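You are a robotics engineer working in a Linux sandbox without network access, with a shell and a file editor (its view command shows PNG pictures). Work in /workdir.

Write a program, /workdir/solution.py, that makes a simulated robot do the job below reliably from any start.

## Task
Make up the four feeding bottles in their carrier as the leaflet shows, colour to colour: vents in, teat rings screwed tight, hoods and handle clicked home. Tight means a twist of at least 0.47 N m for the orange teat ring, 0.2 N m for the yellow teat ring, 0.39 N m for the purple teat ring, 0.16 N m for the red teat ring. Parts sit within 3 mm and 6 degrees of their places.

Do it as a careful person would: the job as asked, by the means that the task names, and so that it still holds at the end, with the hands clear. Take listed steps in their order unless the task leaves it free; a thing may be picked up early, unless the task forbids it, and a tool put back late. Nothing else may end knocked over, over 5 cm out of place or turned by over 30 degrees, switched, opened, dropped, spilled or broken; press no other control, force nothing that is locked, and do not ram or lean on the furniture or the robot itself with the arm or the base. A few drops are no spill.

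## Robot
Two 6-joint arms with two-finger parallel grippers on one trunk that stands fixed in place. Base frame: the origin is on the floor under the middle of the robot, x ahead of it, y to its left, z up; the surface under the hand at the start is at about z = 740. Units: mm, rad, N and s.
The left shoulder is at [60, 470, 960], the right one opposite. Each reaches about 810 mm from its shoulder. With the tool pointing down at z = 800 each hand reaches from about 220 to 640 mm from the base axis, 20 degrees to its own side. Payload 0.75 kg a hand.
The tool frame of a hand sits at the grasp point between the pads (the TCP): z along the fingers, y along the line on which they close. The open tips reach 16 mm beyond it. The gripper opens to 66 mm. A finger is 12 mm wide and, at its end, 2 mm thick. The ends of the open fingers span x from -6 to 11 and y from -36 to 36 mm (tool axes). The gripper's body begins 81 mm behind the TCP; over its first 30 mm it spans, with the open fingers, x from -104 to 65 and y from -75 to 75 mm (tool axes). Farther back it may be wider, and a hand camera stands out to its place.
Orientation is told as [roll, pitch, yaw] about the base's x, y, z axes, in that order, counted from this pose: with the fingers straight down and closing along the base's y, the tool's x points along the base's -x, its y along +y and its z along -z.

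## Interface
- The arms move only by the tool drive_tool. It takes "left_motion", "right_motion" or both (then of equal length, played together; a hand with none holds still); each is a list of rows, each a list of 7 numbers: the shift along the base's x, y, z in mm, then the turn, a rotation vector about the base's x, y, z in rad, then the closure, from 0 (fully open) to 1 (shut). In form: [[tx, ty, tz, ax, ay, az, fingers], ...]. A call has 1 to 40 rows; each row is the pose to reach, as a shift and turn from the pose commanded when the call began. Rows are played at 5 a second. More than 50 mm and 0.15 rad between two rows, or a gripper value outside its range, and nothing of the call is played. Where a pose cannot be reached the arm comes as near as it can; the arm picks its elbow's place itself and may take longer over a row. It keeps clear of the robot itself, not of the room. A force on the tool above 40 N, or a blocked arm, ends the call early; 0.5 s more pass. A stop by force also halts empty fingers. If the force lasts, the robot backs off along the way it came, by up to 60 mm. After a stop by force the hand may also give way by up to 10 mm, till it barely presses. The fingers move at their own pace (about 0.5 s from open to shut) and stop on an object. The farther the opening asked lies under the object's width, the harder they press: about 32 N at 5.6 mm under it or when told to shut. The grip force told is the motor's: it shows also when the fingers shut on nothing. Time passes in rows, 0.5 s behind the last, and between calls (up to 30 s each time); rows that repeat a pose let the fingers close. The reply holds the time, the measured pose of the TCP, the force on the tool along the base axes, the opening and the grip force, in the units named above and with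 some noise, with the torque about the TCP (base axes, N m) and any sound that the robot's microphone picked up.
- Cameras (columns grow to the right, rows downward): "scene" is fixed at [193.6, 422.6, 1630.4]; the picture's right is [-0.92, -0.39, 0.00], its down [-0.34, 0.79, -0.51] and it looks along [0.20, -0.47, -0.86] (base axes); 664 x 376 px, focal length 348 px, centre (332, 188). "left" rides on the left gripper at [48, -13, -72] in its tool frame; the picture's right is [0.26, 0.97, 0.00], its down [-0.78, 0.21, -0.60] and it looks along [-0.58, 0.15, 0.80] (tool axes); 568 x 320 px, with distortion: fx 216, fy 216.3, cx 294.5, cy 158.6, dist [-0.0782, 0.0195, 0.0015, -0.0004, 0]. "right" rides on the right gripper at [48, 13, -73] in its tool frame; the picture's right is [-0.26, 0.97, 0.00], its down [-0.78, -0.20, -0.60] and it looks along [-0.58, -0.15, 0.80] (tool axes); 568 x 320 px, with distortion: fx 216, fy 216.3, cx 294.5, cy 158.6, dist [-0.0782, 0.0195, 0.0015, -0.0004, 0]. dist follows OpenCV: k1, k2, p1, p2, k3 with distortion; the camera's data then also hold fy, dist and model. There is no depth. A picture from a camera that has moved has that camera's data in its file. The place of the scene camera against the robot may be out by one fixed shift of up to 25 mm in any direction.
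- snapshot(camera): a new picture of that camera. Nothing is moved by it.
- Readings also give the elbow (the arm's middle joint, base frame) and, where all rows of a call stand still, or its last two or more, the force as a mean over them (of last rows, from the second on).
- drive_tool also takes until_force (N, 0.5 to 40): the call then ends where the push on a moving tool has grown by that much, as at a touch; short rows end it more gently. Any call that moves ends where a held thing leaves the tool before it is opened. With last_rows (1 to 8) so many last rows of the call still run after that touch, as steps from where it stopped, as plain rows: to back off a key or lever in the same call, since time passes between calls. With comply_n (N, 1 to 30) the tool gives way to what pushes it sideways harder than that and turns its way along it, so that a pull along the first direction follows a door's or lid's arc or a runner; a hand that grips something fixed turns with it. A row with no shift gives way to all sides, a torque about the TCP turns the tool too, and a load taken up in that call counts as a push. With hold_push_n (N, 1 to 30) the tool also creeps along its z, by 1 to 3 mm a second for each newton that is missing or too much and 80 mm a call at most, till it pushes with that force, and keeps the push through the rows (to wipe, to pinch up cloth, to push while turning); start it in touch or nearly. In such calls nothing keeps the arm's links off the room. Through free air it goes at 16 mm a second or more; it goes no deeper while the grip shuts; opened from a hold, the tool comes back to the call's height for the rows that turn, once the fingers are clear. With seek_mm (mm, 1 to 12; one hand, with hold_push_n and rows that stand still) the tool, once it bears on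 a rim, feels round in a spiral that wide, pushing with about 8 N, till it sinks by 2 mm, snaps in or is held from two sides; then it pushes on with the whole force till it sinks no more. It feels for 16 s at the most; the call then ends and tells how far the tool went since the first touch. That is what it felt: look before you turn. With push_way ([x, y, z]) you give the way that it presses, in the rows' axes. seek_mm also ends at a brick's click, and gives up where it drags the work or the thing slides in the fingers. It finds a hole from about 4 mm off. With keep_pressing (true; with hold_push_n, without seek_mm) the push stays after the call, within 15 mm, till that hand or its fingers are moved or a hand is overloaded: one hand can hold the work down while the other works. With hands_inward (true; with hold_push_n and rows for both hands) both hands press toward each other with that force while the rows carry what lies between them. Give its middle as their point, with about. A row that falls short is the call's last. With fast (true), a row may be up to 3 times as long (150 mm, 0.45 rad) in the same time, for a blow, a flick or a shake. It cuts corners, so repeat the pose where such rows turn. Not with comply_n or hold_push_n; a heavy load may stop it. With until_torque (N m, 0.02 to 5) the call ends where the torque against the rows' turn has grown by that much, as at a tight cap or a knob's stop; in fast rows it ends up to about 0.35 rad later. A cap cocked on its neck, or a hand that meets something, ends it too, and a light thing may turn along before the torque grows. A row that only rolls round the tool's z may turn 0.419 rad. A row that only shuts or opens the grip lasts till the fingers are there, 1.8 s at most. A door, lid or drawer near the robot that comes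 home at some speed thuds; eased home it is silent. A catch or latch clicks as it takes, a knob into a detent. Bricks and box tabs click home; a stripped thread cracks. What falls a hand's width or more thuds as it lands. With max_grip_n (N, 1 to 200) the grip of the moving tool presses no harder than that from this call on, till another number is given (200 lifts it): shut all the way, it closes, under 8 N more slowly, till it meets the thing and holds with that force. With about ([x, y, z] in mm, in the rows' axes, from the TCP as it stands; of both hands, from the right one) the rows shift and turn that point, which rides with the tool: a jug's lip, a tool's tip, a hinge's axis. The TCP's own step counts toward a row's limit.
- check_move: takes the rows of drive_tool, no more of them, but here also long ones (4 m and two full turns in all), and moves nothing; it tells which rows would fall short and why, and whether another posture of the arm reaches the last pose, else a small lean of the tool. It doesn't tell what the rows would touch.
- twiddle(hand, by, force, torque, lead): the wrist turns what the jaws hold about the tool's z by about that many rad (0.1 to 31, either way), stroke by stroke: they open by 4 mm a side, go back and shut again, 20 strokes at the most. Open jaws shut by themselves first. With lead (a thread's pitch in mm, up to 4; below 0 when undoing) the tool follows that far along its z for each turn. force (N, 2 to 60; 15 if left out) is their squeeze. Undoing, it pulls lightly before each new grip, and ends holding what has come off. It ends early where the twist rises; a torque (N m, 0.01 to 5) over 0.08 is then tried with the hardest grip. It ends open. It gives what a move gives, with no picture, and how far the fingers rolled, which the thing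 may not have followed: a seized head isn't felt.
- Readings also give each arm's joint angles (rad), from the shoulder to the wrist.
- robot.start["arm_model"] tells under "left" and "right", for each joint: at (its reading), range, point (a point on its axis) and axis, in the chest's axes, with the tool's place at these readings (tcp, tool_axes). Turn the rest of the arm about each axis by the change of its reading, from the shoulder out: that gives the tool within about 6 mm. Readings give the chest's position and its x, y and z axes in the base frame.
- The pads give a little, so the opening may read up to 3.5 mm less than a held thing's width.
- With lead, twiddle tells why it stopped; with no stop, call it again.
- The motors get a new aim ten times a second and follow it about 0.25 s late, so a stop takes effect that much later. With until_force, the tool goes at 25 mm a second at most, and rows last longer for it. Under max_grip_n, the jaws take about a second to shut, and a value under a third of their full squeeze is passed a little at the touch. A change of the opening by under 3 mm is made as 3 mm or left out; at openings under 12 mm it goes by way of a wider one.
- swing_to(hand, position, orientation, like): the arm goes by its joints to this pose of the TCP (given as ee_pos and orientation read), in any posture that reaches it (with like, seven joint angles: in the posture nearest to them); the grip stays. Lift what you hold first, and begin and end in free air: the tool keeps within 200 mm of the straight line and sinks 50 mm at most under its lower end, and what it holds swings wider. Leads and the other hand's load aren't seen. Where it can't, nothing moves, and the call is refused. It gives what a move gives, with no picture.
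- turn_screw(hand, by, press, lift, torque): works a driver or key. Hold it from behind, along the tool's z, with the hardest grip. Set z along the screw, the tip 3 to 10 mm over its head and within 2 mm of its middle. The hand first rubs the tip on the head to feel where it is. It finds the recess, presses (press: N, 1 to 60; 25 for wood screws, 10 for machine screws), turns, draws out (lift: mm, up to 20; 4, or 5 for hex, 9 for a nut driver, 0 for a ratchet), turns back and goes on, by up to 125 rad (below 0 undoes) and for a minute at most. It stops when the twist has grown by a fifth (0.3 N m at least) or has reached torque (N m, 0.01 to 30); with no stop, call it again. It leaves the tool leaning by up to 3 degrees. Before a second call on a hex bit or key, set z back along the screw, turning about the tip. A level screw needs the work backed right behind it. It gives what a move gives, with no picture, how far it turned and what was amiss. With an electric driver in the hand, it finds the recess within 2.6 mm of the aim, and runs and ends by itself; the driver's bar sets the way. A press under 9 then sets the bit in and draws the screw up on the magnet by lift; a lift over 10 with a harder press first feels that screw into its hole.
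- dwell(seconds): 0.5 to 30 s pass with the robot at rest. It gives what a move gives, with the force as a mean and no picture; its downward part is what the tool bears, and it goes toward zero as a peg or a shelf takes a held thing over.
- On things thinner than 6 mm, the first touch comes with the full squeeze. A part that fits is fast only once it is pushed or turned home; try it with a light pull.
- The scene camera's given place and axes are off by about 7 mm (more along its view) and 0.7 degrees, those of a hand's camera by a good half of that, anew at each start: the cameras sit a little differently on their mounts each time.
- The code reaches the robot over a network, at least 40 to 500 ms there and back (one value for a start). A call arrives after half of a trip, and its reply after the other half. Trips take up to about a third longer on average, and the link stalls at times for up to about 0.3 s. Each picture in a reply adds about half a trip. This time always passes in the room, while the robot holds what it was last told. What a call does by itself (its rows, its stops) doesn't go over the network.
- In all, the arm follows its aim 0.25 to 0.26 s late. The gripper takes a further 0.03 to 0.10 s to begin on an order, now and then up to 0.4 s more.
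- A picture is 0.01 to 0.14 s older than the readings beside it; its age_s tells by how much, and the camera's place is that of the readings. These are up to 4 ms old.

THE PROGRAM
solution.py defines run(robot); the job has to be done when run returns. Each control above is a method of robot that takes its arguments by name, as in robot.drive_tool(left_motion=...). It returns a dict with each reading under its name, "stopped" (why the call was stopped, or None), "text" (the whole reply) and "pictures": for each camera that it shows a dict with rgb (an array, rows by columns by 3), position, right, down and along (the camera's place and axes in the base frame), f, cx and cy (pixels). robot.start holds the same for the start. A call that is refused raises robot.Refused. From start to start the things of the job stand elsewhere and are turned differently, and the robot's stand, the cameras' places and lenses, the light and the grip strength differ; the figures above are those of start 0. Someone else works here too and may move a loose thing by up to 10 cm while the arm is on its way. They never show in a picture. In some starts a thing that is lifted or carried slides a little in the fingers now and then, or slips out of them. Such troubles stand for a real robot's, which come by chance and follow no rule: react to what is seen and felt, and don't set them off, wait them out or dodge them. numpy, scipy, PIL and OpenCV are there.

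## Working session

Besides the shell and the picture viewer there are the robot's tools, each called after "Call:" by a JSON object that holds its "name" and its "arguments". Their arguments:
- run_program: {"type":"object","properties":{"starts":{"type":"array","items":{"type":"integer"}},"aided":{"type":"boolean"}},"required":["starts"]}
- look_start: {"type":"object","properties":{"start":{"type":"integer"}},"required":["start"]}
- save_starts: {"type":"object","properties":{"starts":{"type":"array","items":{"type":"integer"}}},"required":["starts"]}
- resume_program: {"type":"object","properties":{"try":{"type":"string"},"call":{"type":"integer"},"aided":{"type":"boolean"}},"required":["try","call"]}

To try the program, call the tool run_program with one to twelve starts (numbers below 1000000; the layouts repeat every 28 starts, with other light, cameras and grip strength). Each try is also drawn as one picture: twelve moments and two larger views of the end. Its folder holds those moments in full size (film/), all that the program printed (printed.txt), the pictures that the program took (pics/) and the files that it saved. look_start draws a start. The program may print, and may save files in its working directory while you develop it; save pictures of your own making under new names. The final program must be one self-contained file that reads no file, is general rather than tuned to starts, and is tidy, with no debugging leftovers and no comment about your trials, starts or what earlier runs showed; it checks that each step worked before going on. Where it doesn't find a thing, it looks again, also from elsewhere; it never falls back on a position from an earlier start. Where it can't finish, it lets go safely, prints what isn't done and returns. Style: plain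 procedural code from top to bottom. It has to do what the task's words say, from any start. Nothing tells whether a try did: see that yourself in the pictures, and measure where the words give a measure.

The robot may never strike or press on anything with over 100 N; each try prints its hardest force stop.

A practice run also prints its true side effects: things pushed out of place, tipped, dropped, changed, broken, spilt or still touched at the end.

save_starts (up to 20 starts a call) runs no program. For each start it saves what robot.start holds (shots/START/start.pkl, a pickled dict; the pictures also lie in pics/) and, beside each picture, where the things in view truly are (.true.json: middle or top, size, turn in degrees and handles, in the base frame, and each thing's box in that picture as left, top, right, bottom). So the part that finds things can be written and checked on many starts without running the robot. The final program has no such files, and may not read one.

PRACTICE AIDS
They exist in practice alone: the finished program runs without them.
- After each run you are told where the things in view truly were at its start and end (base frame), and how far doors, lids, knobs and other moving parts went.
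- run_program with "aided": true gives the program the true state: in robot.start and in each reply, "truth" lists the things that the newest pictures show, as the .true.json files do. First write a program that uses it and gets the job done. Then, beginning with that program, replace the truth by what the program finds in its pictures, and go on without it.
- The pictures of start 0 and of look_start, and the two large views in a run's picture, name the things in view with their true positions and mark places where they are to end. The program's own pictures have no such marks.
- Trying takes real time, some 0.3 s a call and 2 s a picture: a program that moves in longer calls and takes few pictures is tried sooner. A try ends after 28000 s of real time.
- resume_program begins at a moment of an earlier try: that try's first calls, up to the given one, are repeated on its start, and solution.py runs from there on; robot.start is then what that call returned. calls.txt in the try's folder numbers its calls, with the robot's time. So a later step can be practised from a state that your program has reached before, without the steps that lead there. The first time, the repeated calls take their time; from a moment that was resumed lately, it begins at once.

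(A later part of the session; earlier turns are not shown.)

View /workdir/v/a.png

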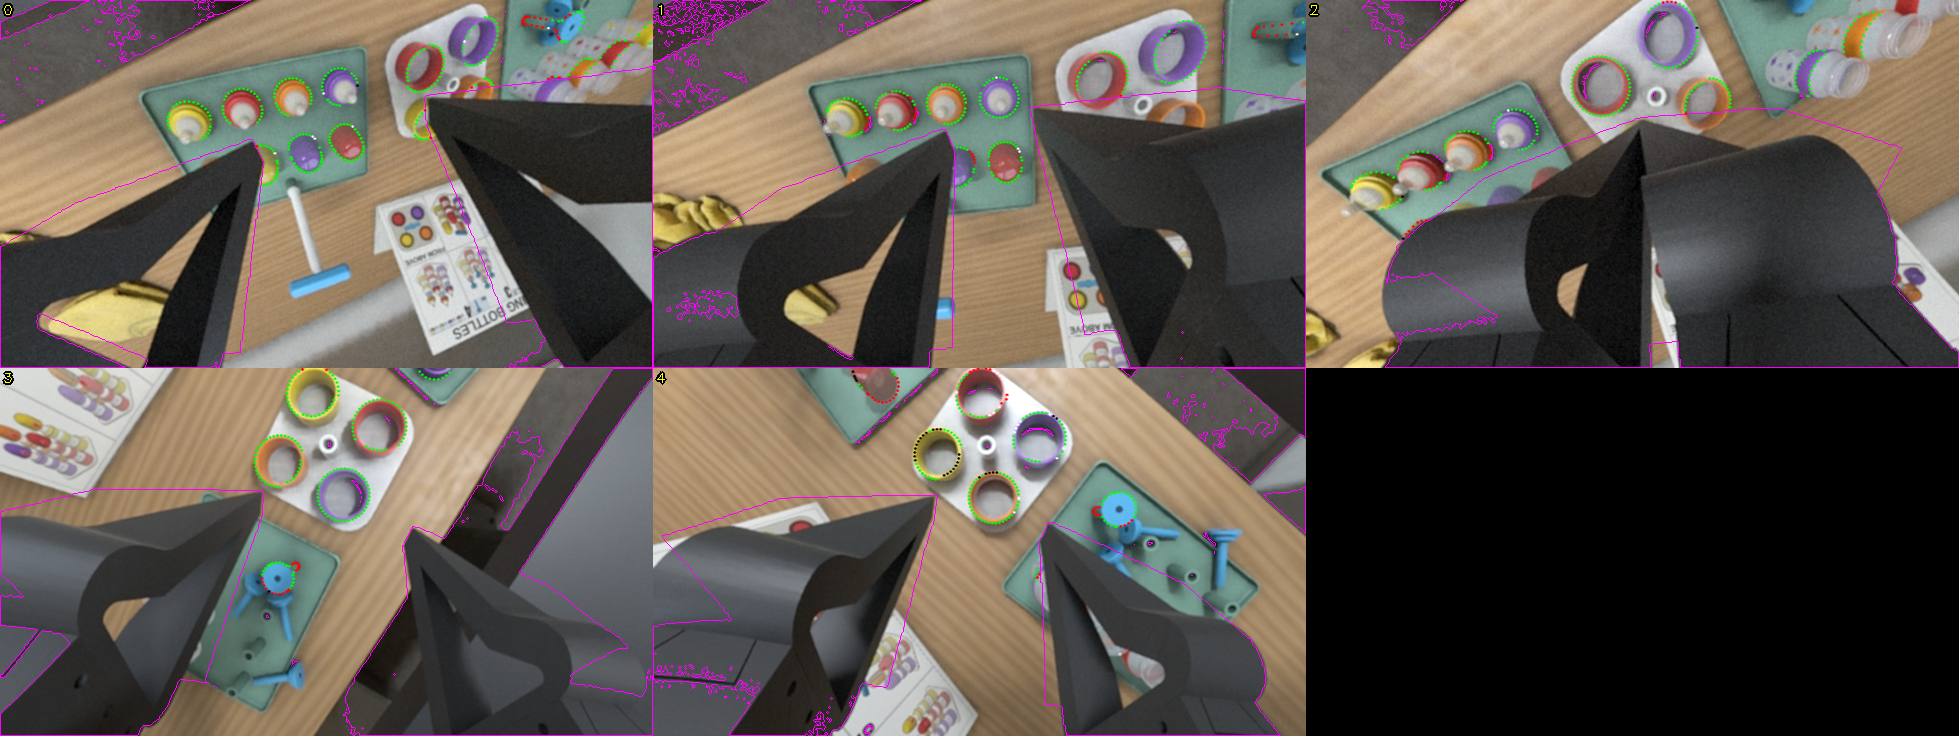

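```bash
cd /workdir; ls dev runs; wc -l dev/p*.py; cat dev/p1_base.py
```

```text
dev:
cal_006_start25.pkl
cal_006_start26.pkl
cal_006_start3.pkl
cal_b006_start25.pkl
cal_b006_start26.pkl
cal_b006_start3.pkl
dv.py
eng.py
fit0.py
kin.py
mont.py
p1_base.py
p2_things.py
p3_vision.py
t1.py
t10.py
t10_0.pkl
t10_1.pkl
t11.py
t12.py
t2.py
t3.pkl
t3.py
t4.py
t5.py
t6.py
t7.py
t8.py
t9.pkl
t9.py
x1.py
x2.py
xlib.py

runs:
003_start25
004_start25
005_start25
006_start25
006_start26
006_start3
  193 dev/p1_base.py
  121 dev/p2_things.py
  404 dev/p3_vision.py
  718 total
"""Make up four feeding bottles in their carrier: bottles, vents, teat rings, hoods, handle.

The hand cameras fit the known shapes of the parts; one filter holds the poses of all parts together with the
errors of both arms. Lengths are in mm; in six-vectors (shift, turn) the turn is in hundredths of a radian.
"""
import cv2
import numpy as np
from scipy.ndimage import map_coordinates
from scipy.spatial.transform import Rotation

HANDS = ('left', 'right')
OTHER = {'left': 'right', 'right': 'left'}
JOINTS = [0, 1, 3, 4, 5, 6]
CRAD = 0.01
TABLE, TRAY = 740.0, 744.0
OPEN = 66.0
UP = np.array([0.0, 0.0, 1.0])
DOWN_TOOL = np.diag([-1.0, 1.0, -1.0])

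S = {}


# ---------------------------------------------------------------- poses

def rot(v):
    return cv2.Rodrigues(np.array(v, float))[0]


def rotvec(R):
    return Rotation.from_matrix(R).as_rotvec()


def rot_y(a):
    c, s = np.cos(a), np.sin(a)
    return np.array([[c, 0, s], [0, 1, 0], [-s, 0, c]])


def rot_z(a):
    c, s = np.cos(a), np.sin(a)
    return np.array([[c, -s, 0], [s, c, 0], [0, 0, 1]])


def frame(p=(0, 0, 0), R=None):
    T = np.eye(4)
    T[:3, 3] = p
    if R is not None:
        T[:3, :3] = R
    return T


def inverse(T):
    return frame(-T[:3, 3] @ T[:3, :3], T[:3, :3].T)


def apply(T, X):
    return np.asarray(X, float) @ T[:3, :3].T + T[:3, 3]


def nudged(T, d):
    return frame(T[:3, 3] + d[:3], rot(d[3:] * CRAD) @ T[:3, :3])


def shifted(T, d):
    return frame(T[:3, 3] + d, T[:3, :3])


def twist(A, B):
    """The shift and turn that lead from pose A to pose B."""
    return np.r_[B[:3, 3] - A[:3, 3], rotvec(B[:3, :3] @ A[:3, :3].T) / CRAD]


def lever(r):
    """Carries a twist over to a point that lies r away."""
    M = np.eye(6)
    M[:3, 3:] = CRAD * np.array([[0, r[2], -r[1]], [-r[2], 0, r[0]], [r[1], -r[0], 0]])
    return M


def norm(v):
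    return float(np.linalg.norm(v))


def unit(v):
    return np.asarray(v, float) / (norm(v) + 1e-12)


def heading(a):
    return np.array([np.cos(a), np.sin(a), 0.0])


def wrap(a):
    return (a + np.pi) % (2 * np.pi) - np.pi


def angle(a, b):
    return float(np.arccos(np.clip(unit(a) @ unit(b), -1, 1)))


def swing(a, b):
    """The smallest rotation that turns direction a into b."""
    axis = np.cross(a, b)
    return rot(unit(axis if norm(axis) > 1e-9 else np.cross(a, [0.6, 0.8, 0])) * angle(a, b))


def ramp(x, a, b):
    return np.clip((x - a) / (b - a), 0, 1)


# ---------------------------------------------------------------- arms

# Errors of an arm: joint zeros, its foot, the camera's mount, and what is left over near the present posture.
ARM_SIGMA = np.array([2, 2, 3, 6, 4, 6, 5, 5, 5, 1, 1, 0.5, 3.5, 3, 4.5, 0.4, 0.4, 0.4, 0.6, 0.6, 0.6, 0.25, 0.25, 0.25])
ARM_STATE = {'left': slice(0, 24), 'right': slice(24, 48)}


def read_pose(reply, hand):
    return frame(reply[hand + '_ee_pos'], Rotation.from_euler('xyz', reply[hand + '_orientation']).as_matrix() @ DOWN_TOOL)


def picture_pose(picture):
    u, _, vt = np.linalg.svd(np.array([picture['right'], picture['down'], picture['along']], float).T)
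    return frame(picture['position'], u @ vt)


def make_arm(start, hand):
    model = start['arm_model'][hand]
    point, at = np.array(model['point']), model['at']
    upper = point[3] - point[1]
    return dict(shoulder=point[1] + start['chest position'], sign=np.sign(model['axis'][0][2]),
                upper=norm(upper), fore=norm(point[5] - point[3]), tool=norm(model['tcp'] - point[5]),
                bend=angle(upper, UP) * np.sign(np.cross(UP, upper) @ model['axis'][1]) - at[1],
                limits=np.array(model['range'])[JOINTS], error=np.zeros(24), looked=None, closure=0.0)


def forward(hand, q):
    """The tool's pose that the robot reads at joint angles q."""
    arm = S[hand]
    a, b = q[1] + arm['bend'], q[1] + q[2]
    turn = rot_z(arm['sign'] * q[0])
    wrist = turn @ [arm['upper'] * np.sin(a) + arm['fore'] * np.sin(b), 0, arm['upper'] * np.cos(a) + arm['fore'] * np.cos(b)]
    R = turn @ rot_y(b) @ rot_z(arm['sign'] * q[3]) @ rot_y(q[4]) @ rot_z(arm['sign'] * q[5])
    return frame(arm['shoulder'] + wrist + arm['tool'] * R[:, 2], R)


def backward(hand, T, near=None):
    """The joint angles for a pose as it is read, wrist bent down unless near has it bent up; stretched if too far."""
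    arm = S[hand]
    w = T[:3, 3] - arm['tool'] * T[:3, 2] - arm['shoulder']
    u, f = arm['upper'], arm['fore']
    azimuth = np.arctan2(w[1], w[0])
    elbow = np.arccos(np.clip((w @ w - u * u - f * f) / (2 * u * f), -1, 1))
    a = np.arctan2(np.hypot(w[0], w[1]), w[2]) - np.arctan2(f * np.sin(elbow), u + f * np.cos(elbow))
    M = (rot_z(azimuth) @ rot_y(a + elbow)).T @ T[:3, :3]
    wrist = np.array([np.arctan2(M[1, 2], M[0, 2]), np.arccos(np.clip(M[2, 2], -1, 1)), np.arctan2(M[2, 1], -M[2, 0])])
    if near is not None and abs(wrap(arm['sign'] * wrist[0] - near[3])) > np.pi / 2:
        wrist = np.array([wrap(wrist[0] + np.pi), -wrist[1], wrap(wrist[2] + np.pi)])
    return np.array([arm['sign'] * azimuth, a - arm['bend'], elbow + arm['bend'],
                     arm['sign'] * wrist[0], wrist[1], arm['sign'] * wrist[2]])


def foot_error(hand, error):
    shoulder = frame(S[hand]['shoulder'])
    return nudged(shoulder, error[6:12]) @ inverse(shoulder)


def true_tool(hand, q, error=None):
    error = S[hand]['error'] if error is None else error
    return foot_error(hand, error) @ forward(hand, q + error[:6] * CRAD) @ nudged(np.eye(4), error[18:])


def true_camera(hand, q, error=None):
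    error = S[hand]['error'] if error is None else error
    return true_tool(hand, q, error) @ nudged(S[hand]['mount'], error[12:18])


def joints_for(hand, T, near=None):
    """The joint readings at which the tool truly has pose T."""
    error = S[hand]['error']
    plain = inverse(foot_error(hand, error)) @ T @ inverse(nudged(np.eye(4), error[18:]))
    return backward(hand, plain, near) - error[:6] * CRAD


def tool(hand):
    return true_tool(hand, S[hand]['q'])


def take_readings(reply):
    S['reply'] = reply
    for hand in HANDS:
        S[hand]['q'] = backward(hand, read_pose(reply, hand), np.array(reply[hand + '_joint angles'])[JOINTS])
        S[hand]['opening'] = reply[hand + '_opening']
    return reply
```

```bash
cd /workdir; cat dev/p2_things.py; cat dev/p3_vision.py
```

```text
# ---------------------------------------------------------------- the things

COLOURS = ('red', 'orange', 'yellow', 'purple')
SHADES = COLOURS + ('blue', 'white', 'green', 'clear')
SOCKETS = {'yellow': (45, 45), 'orange': (-45, 45), 'purple': (-45, -45), 'red': (45, -45)}


def piece(profile, shades, sharp=None, place=None):
    """A body of revolution: (radius, height) corners, a shade for each side, and the corners that give clean edges."""
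    profile = np.array(profile, float)
    shades = [shades] * (len(profile) - 1) if isinstance(shades, str) else shades
    return dict(profile=profile, shades=np.array([SHADES.index(s) for s in shades]),
                sharp=range(len(profile)) if sharp is None else sharp, place=np.eye(4) if place is None else place)


def shape(kind, colour):
    if kind == 'socket':
        return [piece([(29.5, 5), (29.7, 30), (31.4, 36), (27.3, 36), (25.8, 30), (25.6, 5)], colour, [2, 3])]
    if kind == 'carrier':
        sockets = [dict(shape('socket', c)[0], place=frame((*xy, 0))) for c, xy in SOCKETS.items()]
        return sockets + [piece([(10, 4), (10, 36), (5.5, 36), (5.5, 10)], 'white', [])]
    if kind == 'bottle':
        return [piece([(0, 0), (24.8, 0), (24.8, 60.5), (24.8, 82.4), (18, 97), (18, 112), (0, 112)],
                      ['clear', 'clear', colour, 'clear', 'clear', 'clear'], [2, 3])]
    if kind == 'vent':
        return [piece([(0, 0), (5, 0), (5, 57), (14, 65), (14, 71.5), (17.9, 71.5), (17.9, 74.5), (0, 74.5)], 'blue')]
    if kind == 'ring':
        return [piece([(0, 0), (23.3, 0), (23.6, 13), (20.8, 13), (20.8, 19), (17.5, 22.1), (15, 22.1)], colour, [1, 2, 4, 5]),
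                piece([(16, 20), (15, 32), (7, 41), (7, 54), (0, 57)], 'clear', [])]
    if kind == 'hood':
        return [piece([(0, 0), (22.6, 0), (22.4, 20), (20.2, 35), (17, 43.5), (9.5, 47.4), (0, 47.9)], colour)]
    if kind == 'peg':
        return [piece([(8.5, 0), (8.5, 36), (0, 36)], 'green', [])]
    bar = frame((0, 0, 190), rot_y(np.pi / 2))
    return [piece([(0, -40), (7, -40), (10, -36), (10, 36), (7, 40), (0, 40)], 'blue', place=bar),
            piece([(0, 0), (5, 0), (5, 22), (10, 22), (10, 27), (7, 32), (7, 182)], 'white', [])]


def standing(xy, yaw=100.0):
    """How unsure the pose of a thing that stands on the tray or table is."""
    return np.array([xy, xy, 0.3, 0.3, 0.3, yaw])


def add_thing(kind, colour, pose, sigma):
    n = len(S['P'])
    thing = dict(kind=kind, colour=colour, pose=pose, on=None, state=slice(n, n + 6), pieces=shape(kind, colour),
                 name=kind if colour not in COLOURS else colour + ' ' + kind, support=0.0, missed=False)
    S['P'] = np.pad(S['P'], (0, 6))
    S['things'].append(thing)
    put(thing, None, pose, sigma)
    return thing


def drop_thing(thing):
    S['things'] = [t for t in S['things'] if t is not thing]


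def things(kind, colour=None):
    return [t for t in S['things'] if t['kind'] == kind and colour in (None, t['colour'])]


def the(kind, colour=None):
    return next(iter(things(kind, colour)), None)


def base_pose(on):
    return np.eye(4) if on is None else tool(on) if on in HANDS else where(on)


def where(thing):
    return base_pose(thing['on']) @ thing['pose']


def put(thing, on, pose, sigma):
    """From now on the thing is at this pose and rides on a hand, on another thing or on nothing."""
    thing['on'], thing['pose'] = on, inverse(base_pose(on)) @ pose
    S['P'][thing['state'], :] = 0
    S['P'][:, thing['state']] = 0
    loosen(thing, sigma)


def loosen(thing, sigma):
    """Adds doubt about a thing's pose; sigma is told along its own axes."""
    axes = np.kron(np.eye(2), thing['pose'][:3, :3])
    S['P'][thing['state'], thing['state']] += axes @ np.diag(np.square(sigma)) @ axes.T


def arm_jacobian(pose_of, hand, q):
    error = S[hand]['error']
    T = pose_of(hand, q, error)
    J = np.zeros((6, len(S['P'])))
    for k, step in enumerate(np.eye(24) * 1e-3):
        D = pose_of(hand, q, error + step)
        W = D[:3, :3] @ T[:3, :3].T
        J[:, ARM_STATE[hand].start + k] = np.r_[D[:3, 3] - T[:3, 3], np.array([W[2, 1], W[0, 2], W[1, 0]]) / CRAD] / 1e-3
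    return J


def thing_jacobian(thing):
    on = thing['on']
    base = base_pose(on)
    if on is None:
        J = np.zeros((6, len(S['P'])))
    else:
        J = arm_jacobian(true_tool, on, S[on]['q']) if on in HANDS else thing_jacobian(on)
        J = lever(base[:3, :3] @ thing['pose'][:3, 3]) @ J
    J[:, thing['state']] = np.kron(np.eye(2), base[:3, :3])
    return J


def save_state():
    return {h: S[h]['error'].copy() for h in HANDS}, [t['pose'] for t in S['things']]


def set_state(saved, change):
    for hand in HANDS:
        S[hand]['error'] = saved[0][hand] + change[ARM_STATE[hand]]
    for thing, pose in zip(S['things'], saved[1]):
        thing['pose'] = nudged(pose, change[thing['state']])


# ---------------------------------------------------------------- pictures

STRIDE = 2
WOOD = np.array([0.6, 0.482, 0.348])
# Outline of the open finger nearer to the camera and of the farther one: (x, distance from the pad, z) in tool axes.
FINGER_LINES = ([(14.04, 14.27, -12), (8.41, 1.98, 16.33), (8.41, 0.31, 16.33), (-1.56, 0.31, 16.33), (-18.35, 4.9, -30)],
                [(13.94, 13.41, -12), (8.35, 0.86, 16.17), (8.35, -0.77, 16.17), (-1.46, -0.77, 16.17), (-18.53, 4.14, -30)])
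FINGER_HULL = np.array([(8.6, 2, 16.4), (8.6, 0, 16.4), (-1.8, 0, 16.4), (-1.8, 2, 16.4), (14, 14, -12), (14, 0, -12),
                        (21, 30, -26), (21, 0, -45), (22, 36, -45), (-22, 0, -45), (-22, 30, -45)])


def project(view, Y):
    """Pixels of points that are given in the camera's axes."""
    k1, k2, p1, p2 = view['dist'][:4]
    z = np.maximum(Y[..., 2], 1.0)
    x, y = Y[..., 0] / z, Y[..., 1] / z
    r2 = np.minimum(x * x + y * y, 4.0)
    g = 1 + k1 * r2 + k2 * r2 * r2
    return np.stack([view['f'] * (x * g + 2 * p1 * x * y + p2 * (r2 + 2 * x * x)) + view['cx'],
                     view['fy'] * (y * g + p1 * (r2 + 2 * y * y) + 2 * p2 * x * y) + view['cy']], -1)


def rays(view, uv):
    k1, k2, p1, p2 = view['dist'][:4]
    x = xd = (uv[..., 0] - view['cx']) / view['f']
    y = yd = (uv[..., 1] - view['cy']) / view['fy']
    for _ in range(7):
        r2 = x * x + y * y
        g = 1 + k1 * r2 + k2 * r2 * r2
        x, y = (xd - 2 * p1 * x * y - p2 * (r2 + 2 * x * x)) / g, (yd - p1 * (r2 + 2 * y * y) - 2 * p2 * x * y) / g
    d = np.stack([x, y, np.ones_like(x)], -1)
    return d / np.linalg.norm(d, axis=-1, keepdims=True)


def camera(view):
    return true_camera(view['hand'], view['q'])


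def pixels(view, X):
    return project(view, apply(inverse(camera(view)), X))


def on_level(view, uv, z):
    C = camera(view)
    d = C[:3, :3] @ rays(view, np.asarray(uv, float))
    return C[:3, 3] + d * (z - C[2, 3]) / min(d[2], -0.05)


def balanced(hand, rgb):
    """The picture with colour cast and brightness set by the wooden top."""
    image = rgb.astype(np.float32) / 255
    h, s, v = cv2.split(cv2.cvtColor(cv2.GaussianBlur(image, (0, 0), 1.0), cv2.COLOR_RGB2HSV))
    wood = image[(h > 24) & (h < 42) & (s > 0.25) & (s < 0.56) & (v > 0.2)]
    if len(wood) > 8000 or 'gain' not in S[hand]:
        tone = np.median(wood / wood[:, :1], 0) * np.median(wood[:, 0]) if len(wood) else WOOD
        S[hand]['gain'] = (WOOD / tone).astype(np.float32)
    return image * S[hand]['gain']


def shade_maps(image):
    """For each shade, how well each pixel shows it; and the black pixels, which belong to the robot."""
    h, s, v = cv2.split(cv2.cvtColor(cv2.GaussianBlur(image, (0, 0), 0.6), cv2.COLOR_RGB2HSV))
    h = (h + 40) % 360 - 40
    maps = [ramp(h, -25, -15) * ramp(h, 17, 11) * ramp(s, 0.25, 0.4),
            ramp(h, 11, 17) * ramp(h, 40, 34) * ramp(s + 0.018 * (32 - np.minimum(h, 32)), 0.5, 0.6),
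            ramp(h, 39, 45) * ramp(h, 80, 68) * ramp(s, 0.32, 0.48),
            ramp(h, 222, 238) * ramp(h, 315, 295) * ramp(s, 0.17, 0.3),
            ramp(h, 186, 194) * ramp(h, 222, 214) * ramp(s, 0.4, 0.55),
            ramp(s, 0.2, 0.12) * ramp(v, 0.3, 0.4),
            ramp(h, 110, 130) * ramp(h, 195, 182) * ramp(s, 0.12, 0.2)]
    return np.array(maps, np.float32) * ramp(v, 0.1, 0.16), (v < 0.12) | ((v < 0.25) & (s < 0.22))


def finger_mask(view):
    mask = np.zeros(view['image'].shape[:2], np.uint8)
    to_camera = inverse(nudged(S[view['hand']]['mount'], S[view['hand']]['error'][12:18]))
    for side in (-1, 1):
        Y = apply(to_camera, (FINGER_HULL + (0, view['opening'] / 2, 0)) * (1, side, 1))
        hull = cv2.convexHull((Y[:, :2] / np.maximum(Y[:, 2:], 4)).astype(np.float32))[:, 0]
        rim = np.concatenate([np.linspace(a, b, 24) for a, b in zip(hull, np.roll(hull, -1, 0))])
        cv2.fillPoly(mask, [np.int32(np.round(project(view, np.c_[rim, np.ones(len(rim))] * 100)))], 1)
    return cv2.dilate(mask, np.ones((3, 3), np.uint8)) > 0


def shrink(image):
    return cv2.blur(image.astype(np.float32), (3, 3))[::STRIDE, ::STRIDE]


def make_view(hand, picture):
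    arm = S[hand]
    view = {key: picture[key] for key in ('f', 'fy', 'cx', 'cy', 'dist')}
    arm['q'] = backward(hand, picture_pose(picture) @ inverse(arm['mount']), arm['q'])
    view.update(hand=hand, q=arm['q'], opening=arm['opening'], image=balanced(hand, picture['rgb']))
    view['maps'], black = shade_maps(view['image'])
    view['hidden'] = (black | finger_mask(view)).astype(np.float32)
    view['small'] = np.array([shrink(m) for m in view['maps']])
    view['open'] = (shrink(view['hidden']) < 0.3).astype(np.float32)
    if 'rays' not in arm:
        rows, columns = np.mgrid[:black.shape[0]:STRIDE, :black.shape[1]:STRIDE]
        arm['rays'] = rays(view, np.dstack([columns, rows]).astype(float))
    return view


# ---------------------------------------------------------------- what a picture should show

def bodies_of(some):
    return [(thing, part, where(thing) @ part['place']) for thing in some for part in thing['pieces']]


def cast(bodies, origin, directions):
    """For each ray: the distance to the first body that it meets, the shade there, and that body's number."""
    depth = np.full(len(directions), 1e9)
    shade, owner = np.full((2, len(directions)), -1)
    for number, (_, part, T) in enumerate(bodies):
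        profile = part['profile']
        low, high = profile[:, 1].min(), profile[:, 1].max()
        w = apply(T, (0, 0, (low + high) / 2)) - origin
        along = directions @ w
        near = np.nonzero((w @ w - along * np.abs(along)) < profile[:, 0].max() ** 2 + (high - low) ** 2 / 4 + 1)[0]
        if not len(near):
            continue
        o, d = (origin - T[:3, 3]) @ T[:3, :3], directions[near] @ T[:3, :3]
        r0, z0 = profile[:-1, :1], profile[:-1, 1:]
        dr, dz = np.diff(profile, axis=0).T[:, :, None]
        dz = np.where(np.abs(dz) < 0.02, 0.02, dz)
        slope = dr / dz
        radius = r0 + slope * (o[2] - z0)
        a = d[:, 0] ** 2 + d[:, 1] ** 2 - (slope * d[:, 2]) ** 2 + 1e-12
        b = o[0] * d[:, 0] + o[1] * d[:, 1] - radius * slope * d[:, 2]
        square = b * b - a * (o[0] ** 2 + o[1] ** 2 - radius ** 2)
        t = (np.array([-1, 1])[:, None, None] * np.sqrt(np.maximum(square, 0)) - b) / a
        share = (o[2] + t * d[:, 2] - z0) / dz
        t = np.where((square > 0) & (share >= 0) & (share <= 1) & (t > 0), t, 1e9).min(0)
        first = t.min(0) < depth[near]
        depth[near[first]] = t.min(0)[first]
        shade[near[first]] = part['shades'][t.argmin(0)[first]]
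        owner[near[first]] = number
    return depth, shade, owner


def outline_points(part, eye, focal):
    """Points and tangents along the corners and the flanks of a piece, as seen from eye in the piece's axes."""
    profile = part['profile']
    scale = focal / norm(eye - (0, 0, profile[:, 1].mean())) / 3.0
    distance, azimuth = np.hypot(eye[0], eye[1]) + 1e-9, np.arctan2(eye[1], eye[0])
    points, tangents = [np.zeros((0, 3))], [np.zeros((0, 3))]
    for r, z in profile[list(part['sharp'])]:
        if r > 1:
            n = int(np.clip(2 * np.pi * r * scale, 12, 90))
            a = azimuth + (np.arange(n) + 0.5) * 2 * np.pi / n
            points.append(np.c_[r * np.cos(a), r * np.sin(a), np.full(n, z)])
            tangents.append(np.c_[-np.sin(a), np.cos(a), np.zeros(n)])
    for k in range(len(profile) - 1):
        (r, z), (dr, dz) = profile[k], profile[k + 1] - profile[k]
        if k in part['sharp'] and k + 1 in part['sharp'] and abs(dz) > 0.1:
            cosine = (r + dr / dz * (eye[2] - z)) / distance
            if abs(cosine) < 1:
                n = int(max(1, np.hypot(dr, dz) * scale * distance / norm(eye)))
                for side in (-1, 1):
                    out = heading(azimuth + side * np.arccos(cosine))
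                    points.append(out * r + UP * z + (np.arange(n)[:, None] + 0.5) / n * (out * dr + UP * dz))
                    tangents.append(np.tile(unit(out * dr + UP * dz), (n, 1)))
    return np.concatenate(points), np.concatenate(tangents)


def sample(image, uv, outside=0.0):
    return map_coordinates(image, [uv[..., 1], uv[..., 0]], order=1, cval=outside)


def expected_edges(view, wanted):
    """For each wanted thing: the points of its outline that should be seen, with outward normals and inner shades."""
    C = camera(view)
    to_camera = inverse(C)
    bodies = bodies_of(S['things'])
    found = []
    for number, (thing, part, T) in enumerate(bodies):
        if not any(thing is t for t in wanted):
            continue
        points, tangents = outline_points(part, apply(inverse(T), C[:3, 3]), view['f'])
        Y = apply(to_camera @ T, points)
        uv = project(view, Y)
        along = project(view, apply(to_camera @ T, points + 0.01 * tangents)) - uv
        normal = along[:, ::-1] * (1, -1) / (np.linalg.norm(along, axis=1, keepdims=True) + 1e-12)
        keep = (Y[:, 2] > 0.4 * np.linalg.norm(Y, axis=1)) & (sample(view['hidden'], uv, 1.0) < 0.5)
        found.append(np.c_[apply(part['place'], points), uv, normal, np.linalg.norm(Y, axis=1), np.full(len(Y), number)][keep])
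    found = np.concatenate(found + [np.zeros((0, 9))])
    points, uv, normal, distance, number = found[:, :3], found[:, 3:5], found[:, 5:7], found[:, 7], found[:, 8].astype(int)
    probes = np.concatenate([uv + step * normal for step in (0.15, -0.15, 1.8, -1.8)])
    depth, shade, owner = (a.reshape(4, -1) for a in cast(bodies, C[:3, 3], rays(view, probes) @ C[:3, :3].T))
    own = (owner[:2] == number) & (shade[:2] < SHADES.index('green')) & (np.abs(depth[:2] - distance) < 6)
    keep = (own[0] != own[1]) & (shade[0] != shade[1]) & (shade[0] == shade[2]) & (shade[1] == shade[3])
    keep &= depth[:2].min(0) > distance - 6
    normal = np.where(own[0][:, None], -normal, normal)
    inner = np.where(own[0], shade[0], shade[1])
    edges = []
    for thing in wanted:
        mine = keep & np.isin(number, [k for k, body in enumerate(bodies) if body[0] is thing])
        if mine.sum() >= 4:
            edges.append((thing, points[mine], normal[mine], inner[mine]))
    return edges


def find_edges(view, uv, normal, inner, reach):
    """Searches along the normals for the pixel where the inner shade ends; also tells which were found and open to view."""
    steps = np.arange(-reach - 3, reach + 3.01, 0.5)
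    line = uv[:, None] + steps[None, :, None] * normal[:, None]
    colour = np.stack([sample(view['image'][..., k], line) for k in range(3)], -1)
    shade = map_coordinates(view['maps'], [np.repeat(inner[:, None], len(steps), 1), line[..., 1], line[..., 0]], order=1)
    hidden = sample(view['hidden'], line, 1.0)
    k, row = np.arange(6, len(steps) - 6), np.arange(len(uv))
    step = colour[:, k - 1] - colour[:, k + 1]
    score = np.linalg.norm(step - 0.6 * step.mean(-1, keepdims=True), axis=-1) * np.exp(-0.5 * (steps[k] / reach) ** 2)
    score *= np.maximum(shade[:, k - 3] + shade[:, k - 4] - shade[:, k + 3] - shade[:, k + 5], 0) / 2
    best = k[score.argmax(1)]
    inside, outside = colour[row, best - 3], colour[row, best + 3]
    axis = inside - outside - 0.6 * (inside - outside).mean(-1, keepdims=True)
    share = np.stack([((colour[row, best + j] - outside) * axis).sum(-1) for j in range(-3, 4)], 1)
    share = np.clip(share / (((inside - outside) * axis).sum(-1, keepdims=True) + 1e-9), 0, 1)
    offset = steps[best] - 1.75 + 0.5 * share.sum(1)
    free = np.max([hidden[row, best + j] for j in (-4, 0, 4, 6)], 0) < 0.3
    return uv + offset[:, None] * normal, free & (score.max(1) > 0.008), free


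def match_mask(view, mask, shade, reach, ignore=None):
    """Slides a predicted patch over the picture. Gives the best overlap, its shift in pixels and the share in view."""
    pad = int(reach / STRIDE) + 1
    rim = 3
    hull = np.zeros((np.ptp(rows) + 2 * rim + 1, np.ptp(columns) + 2 * rim + 1), np.uint8)
    inside = np.zeros(hull.shape, np.float32)
    inside[rows - rows.min() + rim, columns - columns.min() + rim] = 1
    cv2.fillConvexPoly(hull, cv2.convexHull(np.argwhere(inside)[:, ::-1].astype(np.int32)), 1)
    around = cv2.dilate(hull, cv2.getStructuringElement(cv2.MORPH_ELLIPSE, (2 * rim + 1,) * 2)) - inside
    if ignore is not None:
        around *= 1 - np.pad(ignore, rim)[rows.min():rows.max() + 2 * rim + 1, columns.min():columns.max() + 2 * rim + 1]
    window = np.s_[rows.min():rows.max() + 2 * (rim + pad) + 1, columns.min():columns.max() + 2 * (rim + pad) + 1]
    visible = np.pad(view['open'], rim + pad)[window]
    shown = np.pad(view['small'][shade], rim + pad)[window] * visible
    hit, spill, area = (cv2.matchTemplate(a, b.astype(np.float32), cv2.TM_CCORR)
                        for a, b in ((shown, inside), (shown, around), (visible, inside)))
    score = hit / (area + spill + 0.05 * len(rows) + 2)
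    away = np.hypot(*np.mgrid[-pad:pad + 1, -pad:pad + 1]) / pad
    row, column = np.unravel_index((score - 0.05 * away ** 2).argmax(), score.shape)
    return score[row, column], np.array([column - pad, row - pad]) * float(STRIDE), area[row, column] / len(rows)


# ---------------------------------------------------------------- the filter

def normal_rows(view, C, X, normal, origin):
    """How far points move along their normals in the picture for a twist of their thing about origin."""
    Y = apply(inverse(C), X)
    uv = project(view, Y)
    slope = np.stack([((project(view, Y + step) - uv) * normal).sum(1) / 0.01 for step in np.eye(3) * 0.01], 1) @ C[:3, :3].T
    return uv, np.c_[slope, np.cross(X - origin, slope) * CRAD]


def relative_jacobian(thing, C, camera_jacobian):
    return thing_jacobian(thing) - lever(where(thing)[:3, 3] - C[:3, 3]) @ camera_jacobian


def correct(view, sights, saved, change, spread, floor):
    """One robust step of the filter. A sight is (thing, points in its axes, normals, pixels where they were found)."""
    P = S['P']
    floor = np.diag(np.square([floor] * 3 + [2 * floor] * 3))
    camera_jacobian = arm_jacobian(true_camera, view['hand'], view['q'])
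    links = [relative_jacobian(sight[0], camera(view), camera_jacobian) for sight in sights]
    for width in (3 * spread, 1.5 * spread, spread):
        C = camera(view)
        H, g = np.zeros(P.shape), np.zeros(len(P))
        for (thing, points, normal, found), link in zip(sights, links):
            T = where(thing)
            uv, J = normal_rows(view, C, apply(T, points), normal, T[:3, 3])
            residual = ((uv - found) * normal).sum(1)
            weight = 1 / (spread ** 2 + residual ** 2 * (spread / width) ** 2)
            information = J.T @ (J * weight[:, None])
            cap = np.linalg.inv(np.eye(6) + information @ floor)
            H += link.T @ cap @ information @ link
            g += link.T @ cap @ J.T @ (weight * residual)
        posterior = np.linalg.solve(np.eye(len(P)) + P @ H, P)
        change = posterior @ (H @ change - g)
        set_state(saved, change)
    return change, (posterior + posterior.T) / 2


def coarse_sights(view):
    """Finds each piece's patch of colour near where it is expected; marks the things that aren't there."""
    C = camera(view)
    bodies = bodies_of(S['things'])
    grid = S[view['hand']]['rays']
    directions = grid.reshape(-1, 3) @ C[:3, :3].T
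    depth, shades, owner = (a.reshape(grid.shape[:2]) for a in cast(bodies, C[:3, 3], directions))
    camera_jacobian = arm_jacobian(true_camera, view['hand'], view['q'])
    sights, tried = [], []
    for number, (thing, part, T) in enumerate(bodies):
        shade = part['shades'].min()
        mask = (owner == number) & (shades == shade)
        if shade > SHADES.index('blue') or (mask * view['open']).sum() < 15:
            continue
        X = C[:3, 3] + (directions[mask.ravel()] * depth[mask][:, None]).mean(0)
        uv, J = normal_rows(view, C, np.array([X, X]), np.eye(2), where(thing)[:3, 3])
        J = J @ relative_jacobian(thing, C, camera_jacobian)
        reach = np.clip(3 * np.sqrt(np.linalg.eigvalsh(J @ S['P'] @ J.T).max()), 6, 60)
        others = cv2.dilate(((shades == shade) & (owner != number)).astype(np.uint8), np.ones((3, 3), np.uint8))
        score, shift, share = match_mask(view, mask, shade, reach, others)
        if score > 0.35 and share > 0.3:
            sights.append((thing, apply(inverse(where(thing)), [X, X]), np.eye(2), uv + shift))
        if (mask * view['open']).sum() > max(25, 0.5 * mask.sum()):
            tried.append(thing)
    for thing in tried:
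        thing['missed'] = not any(sight[0] is thing for sight in sights)
    return sights


def forget_posture(view):
    """What was learnt about the arm's error near its last posture fades as the arm moves."""
    arm = S[view['hand']]
    kept = 0.0 if arm['looked'] is None else 0.95 * np.exp(-norm(view['q'] - arm['looked']) / 0.6)
    local = slice(ARM_STATE[view['hand']].start + 18, ARM_STATE[view['hand']].stop)
    arm['error'][18:] *= kept
    S['P'][local, :] *= kept
    S['P'][:, local] *= kept
    S['P'][local, local] += np.diag(ARM_SIGMA[18:] ** 2) * (1 - kept ** 2)
    arm['looked'] = view['q']


def absorb(view):
    """Fits all known things to a picture. A thing's support is then the share of its open outline that was found."""
    forget_posture(view)
    for thing in S['things']:
        thing['support'], thing['points'], thing['missed'] = 0.0, 0, False
    saved, change, posterior = save_state(), np.zeros(len(S['P'])), S['P']
    coarse = coarse_sights(view)
    if not coarse:
        return view
    change, _ = correct(view, coarse, saved, change, 3.0, 1.0)
    wanted = [t for t in S['things'] if any(sight[0] is t for sight in coarse)]
    for reach in (7, 4, 3, 2):
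        if reach in (7, 3):
            edges = expected_edges(view, wanted)
        sights = []
        for thing, points, normal, inner in edges:
            uv = pixels(view, apply(where(thing), points))
            found, good, free = find_edges(view, uv, normal, inner, reach)
            close = good & (np.linalg.norm(found - uv, axis=1) < 1.0)
            thing['support'], thing['points'] = close.sum() / (free.sum() + 3), int(close.sum())
            if good.sum() >= 4 and (reach > 3 or thing['support'] > 0.3):
                sights.append((thing, points[good], normal[good], found[good]))
        change, posterior = correct(view, sights, saved, change, 0.3 * reach, 0.25)
    S['P'] = posterior
    view['sights'] = sights
    return view


def calibrate_mount(view):
    """Finds where the camera truly sits on the hand from the outline of the open fingers."""
    arm = S[view['hand']]
    points, tangents = [], []
    for side in (-1, 1):
        line = np.array(FINGER_LINES[0 if side * arm['mount'][1, 3] > 0 else 1]) + (0, view['opening'] / 2, 0)
        line = line * (1, side, 1)
        for k, shares in ((0, np.linspace(0, 0.9, 14)), (2, np.linspace(0.25, 0.75, 4)), (3, np.linspace(0.08, 1, 16))):
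            points.append(line[k] + shares[:, None] * (line[k + 1] - line[k]))
            tangents.append(np.tile(-side * unit(line[k + 1] - line[k]), (len(shares), 1)))
    points, tangents = np.concatenate(points), np.concatenate(tangents)
    bright = cv2.GaussianBlur(view['image'].max(-1), (0, 0), 0.6)
    state = slice(ARM_STATE[view['hand']].start + 12, ARM_STATE[view['hand']].start + 18)
    P, before, change = S['P'], save_state(), np.zeros(len(S['P']))
    for reach in (22, 16, 10, 6, 4, 2, 2):
        C = nudged(arm['mount'], arm['error'][12:18])
        uv = project(view, apply(inverse(C), points))
        along = project(view, apply(inverse(C), points + 0.01 * tangents)) - uv
        normal = along[:, ::-1] * (1, -1) / np.linalg.norm(along, axis=1, keepdims=True)
        steps = np.arange(-reach - 3, reach + 3.01, 0.5)
        line = sample(bright, uv[:, None] + steps[None, :, None] * normal[:, None])
        k, row = np.arange(6, len(steps) - 6), np.arange(len(uv))
        score = (line[:, k + 1] - line[:, k - 1]) / (0.06 + line[:, k - 4]) * np.exp(-0.5 * (steps[k] / reach) ** 2)
        best = k[score.argmax(1)]
        dark, light = line[row, best - 4], line[row, best + 5]
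        share = np.stack([(light - line[row, best + j]) / (light - dark + 1e-6) for j in range(-4, 6)], 1)
        offset = steps[best] - 2.25 + 0.5 * np.clip(share, 0, 1).sum(1)
        weight = (light - dark > 0.1) / (0.1 * reach ** 2 + offset ** 2)
        J = np.zeros((len(uv), len(P)))
        J[:, state] = -normal_rows(view, C, points, normal, C[:3, 3])[1]
        H = J.T @ (J * weight[:, None])
        posterior = np.linalg.solve(np.eye(len(P)) + P @ H, P)
        change = posterior @ (H @ change + J.T @ (weight * offset))
        set_state(before, change)
    if np.mean((light - dark > 0.1) & (np.abs(offset) < 0.7)) < 0.6:
        set_state(before, 0 * change)
        return False
    S['P'] = (posterior + posterior.T) / 2
    return True


def begin(robot):
    start = robot.start
    S.clear()
    S.update(robot=robot, things=[], P=np.diag(np.tile(ARM_SIGMA, 2) ** 2))
    for hand in HANDS:
        S[hand] = make_arm(start, hand)
        S[hand]['mount'] = inverse(read_pose(start, hand)) @ picture_pose(start['pictures'][hand])
    take_readings(start)
```

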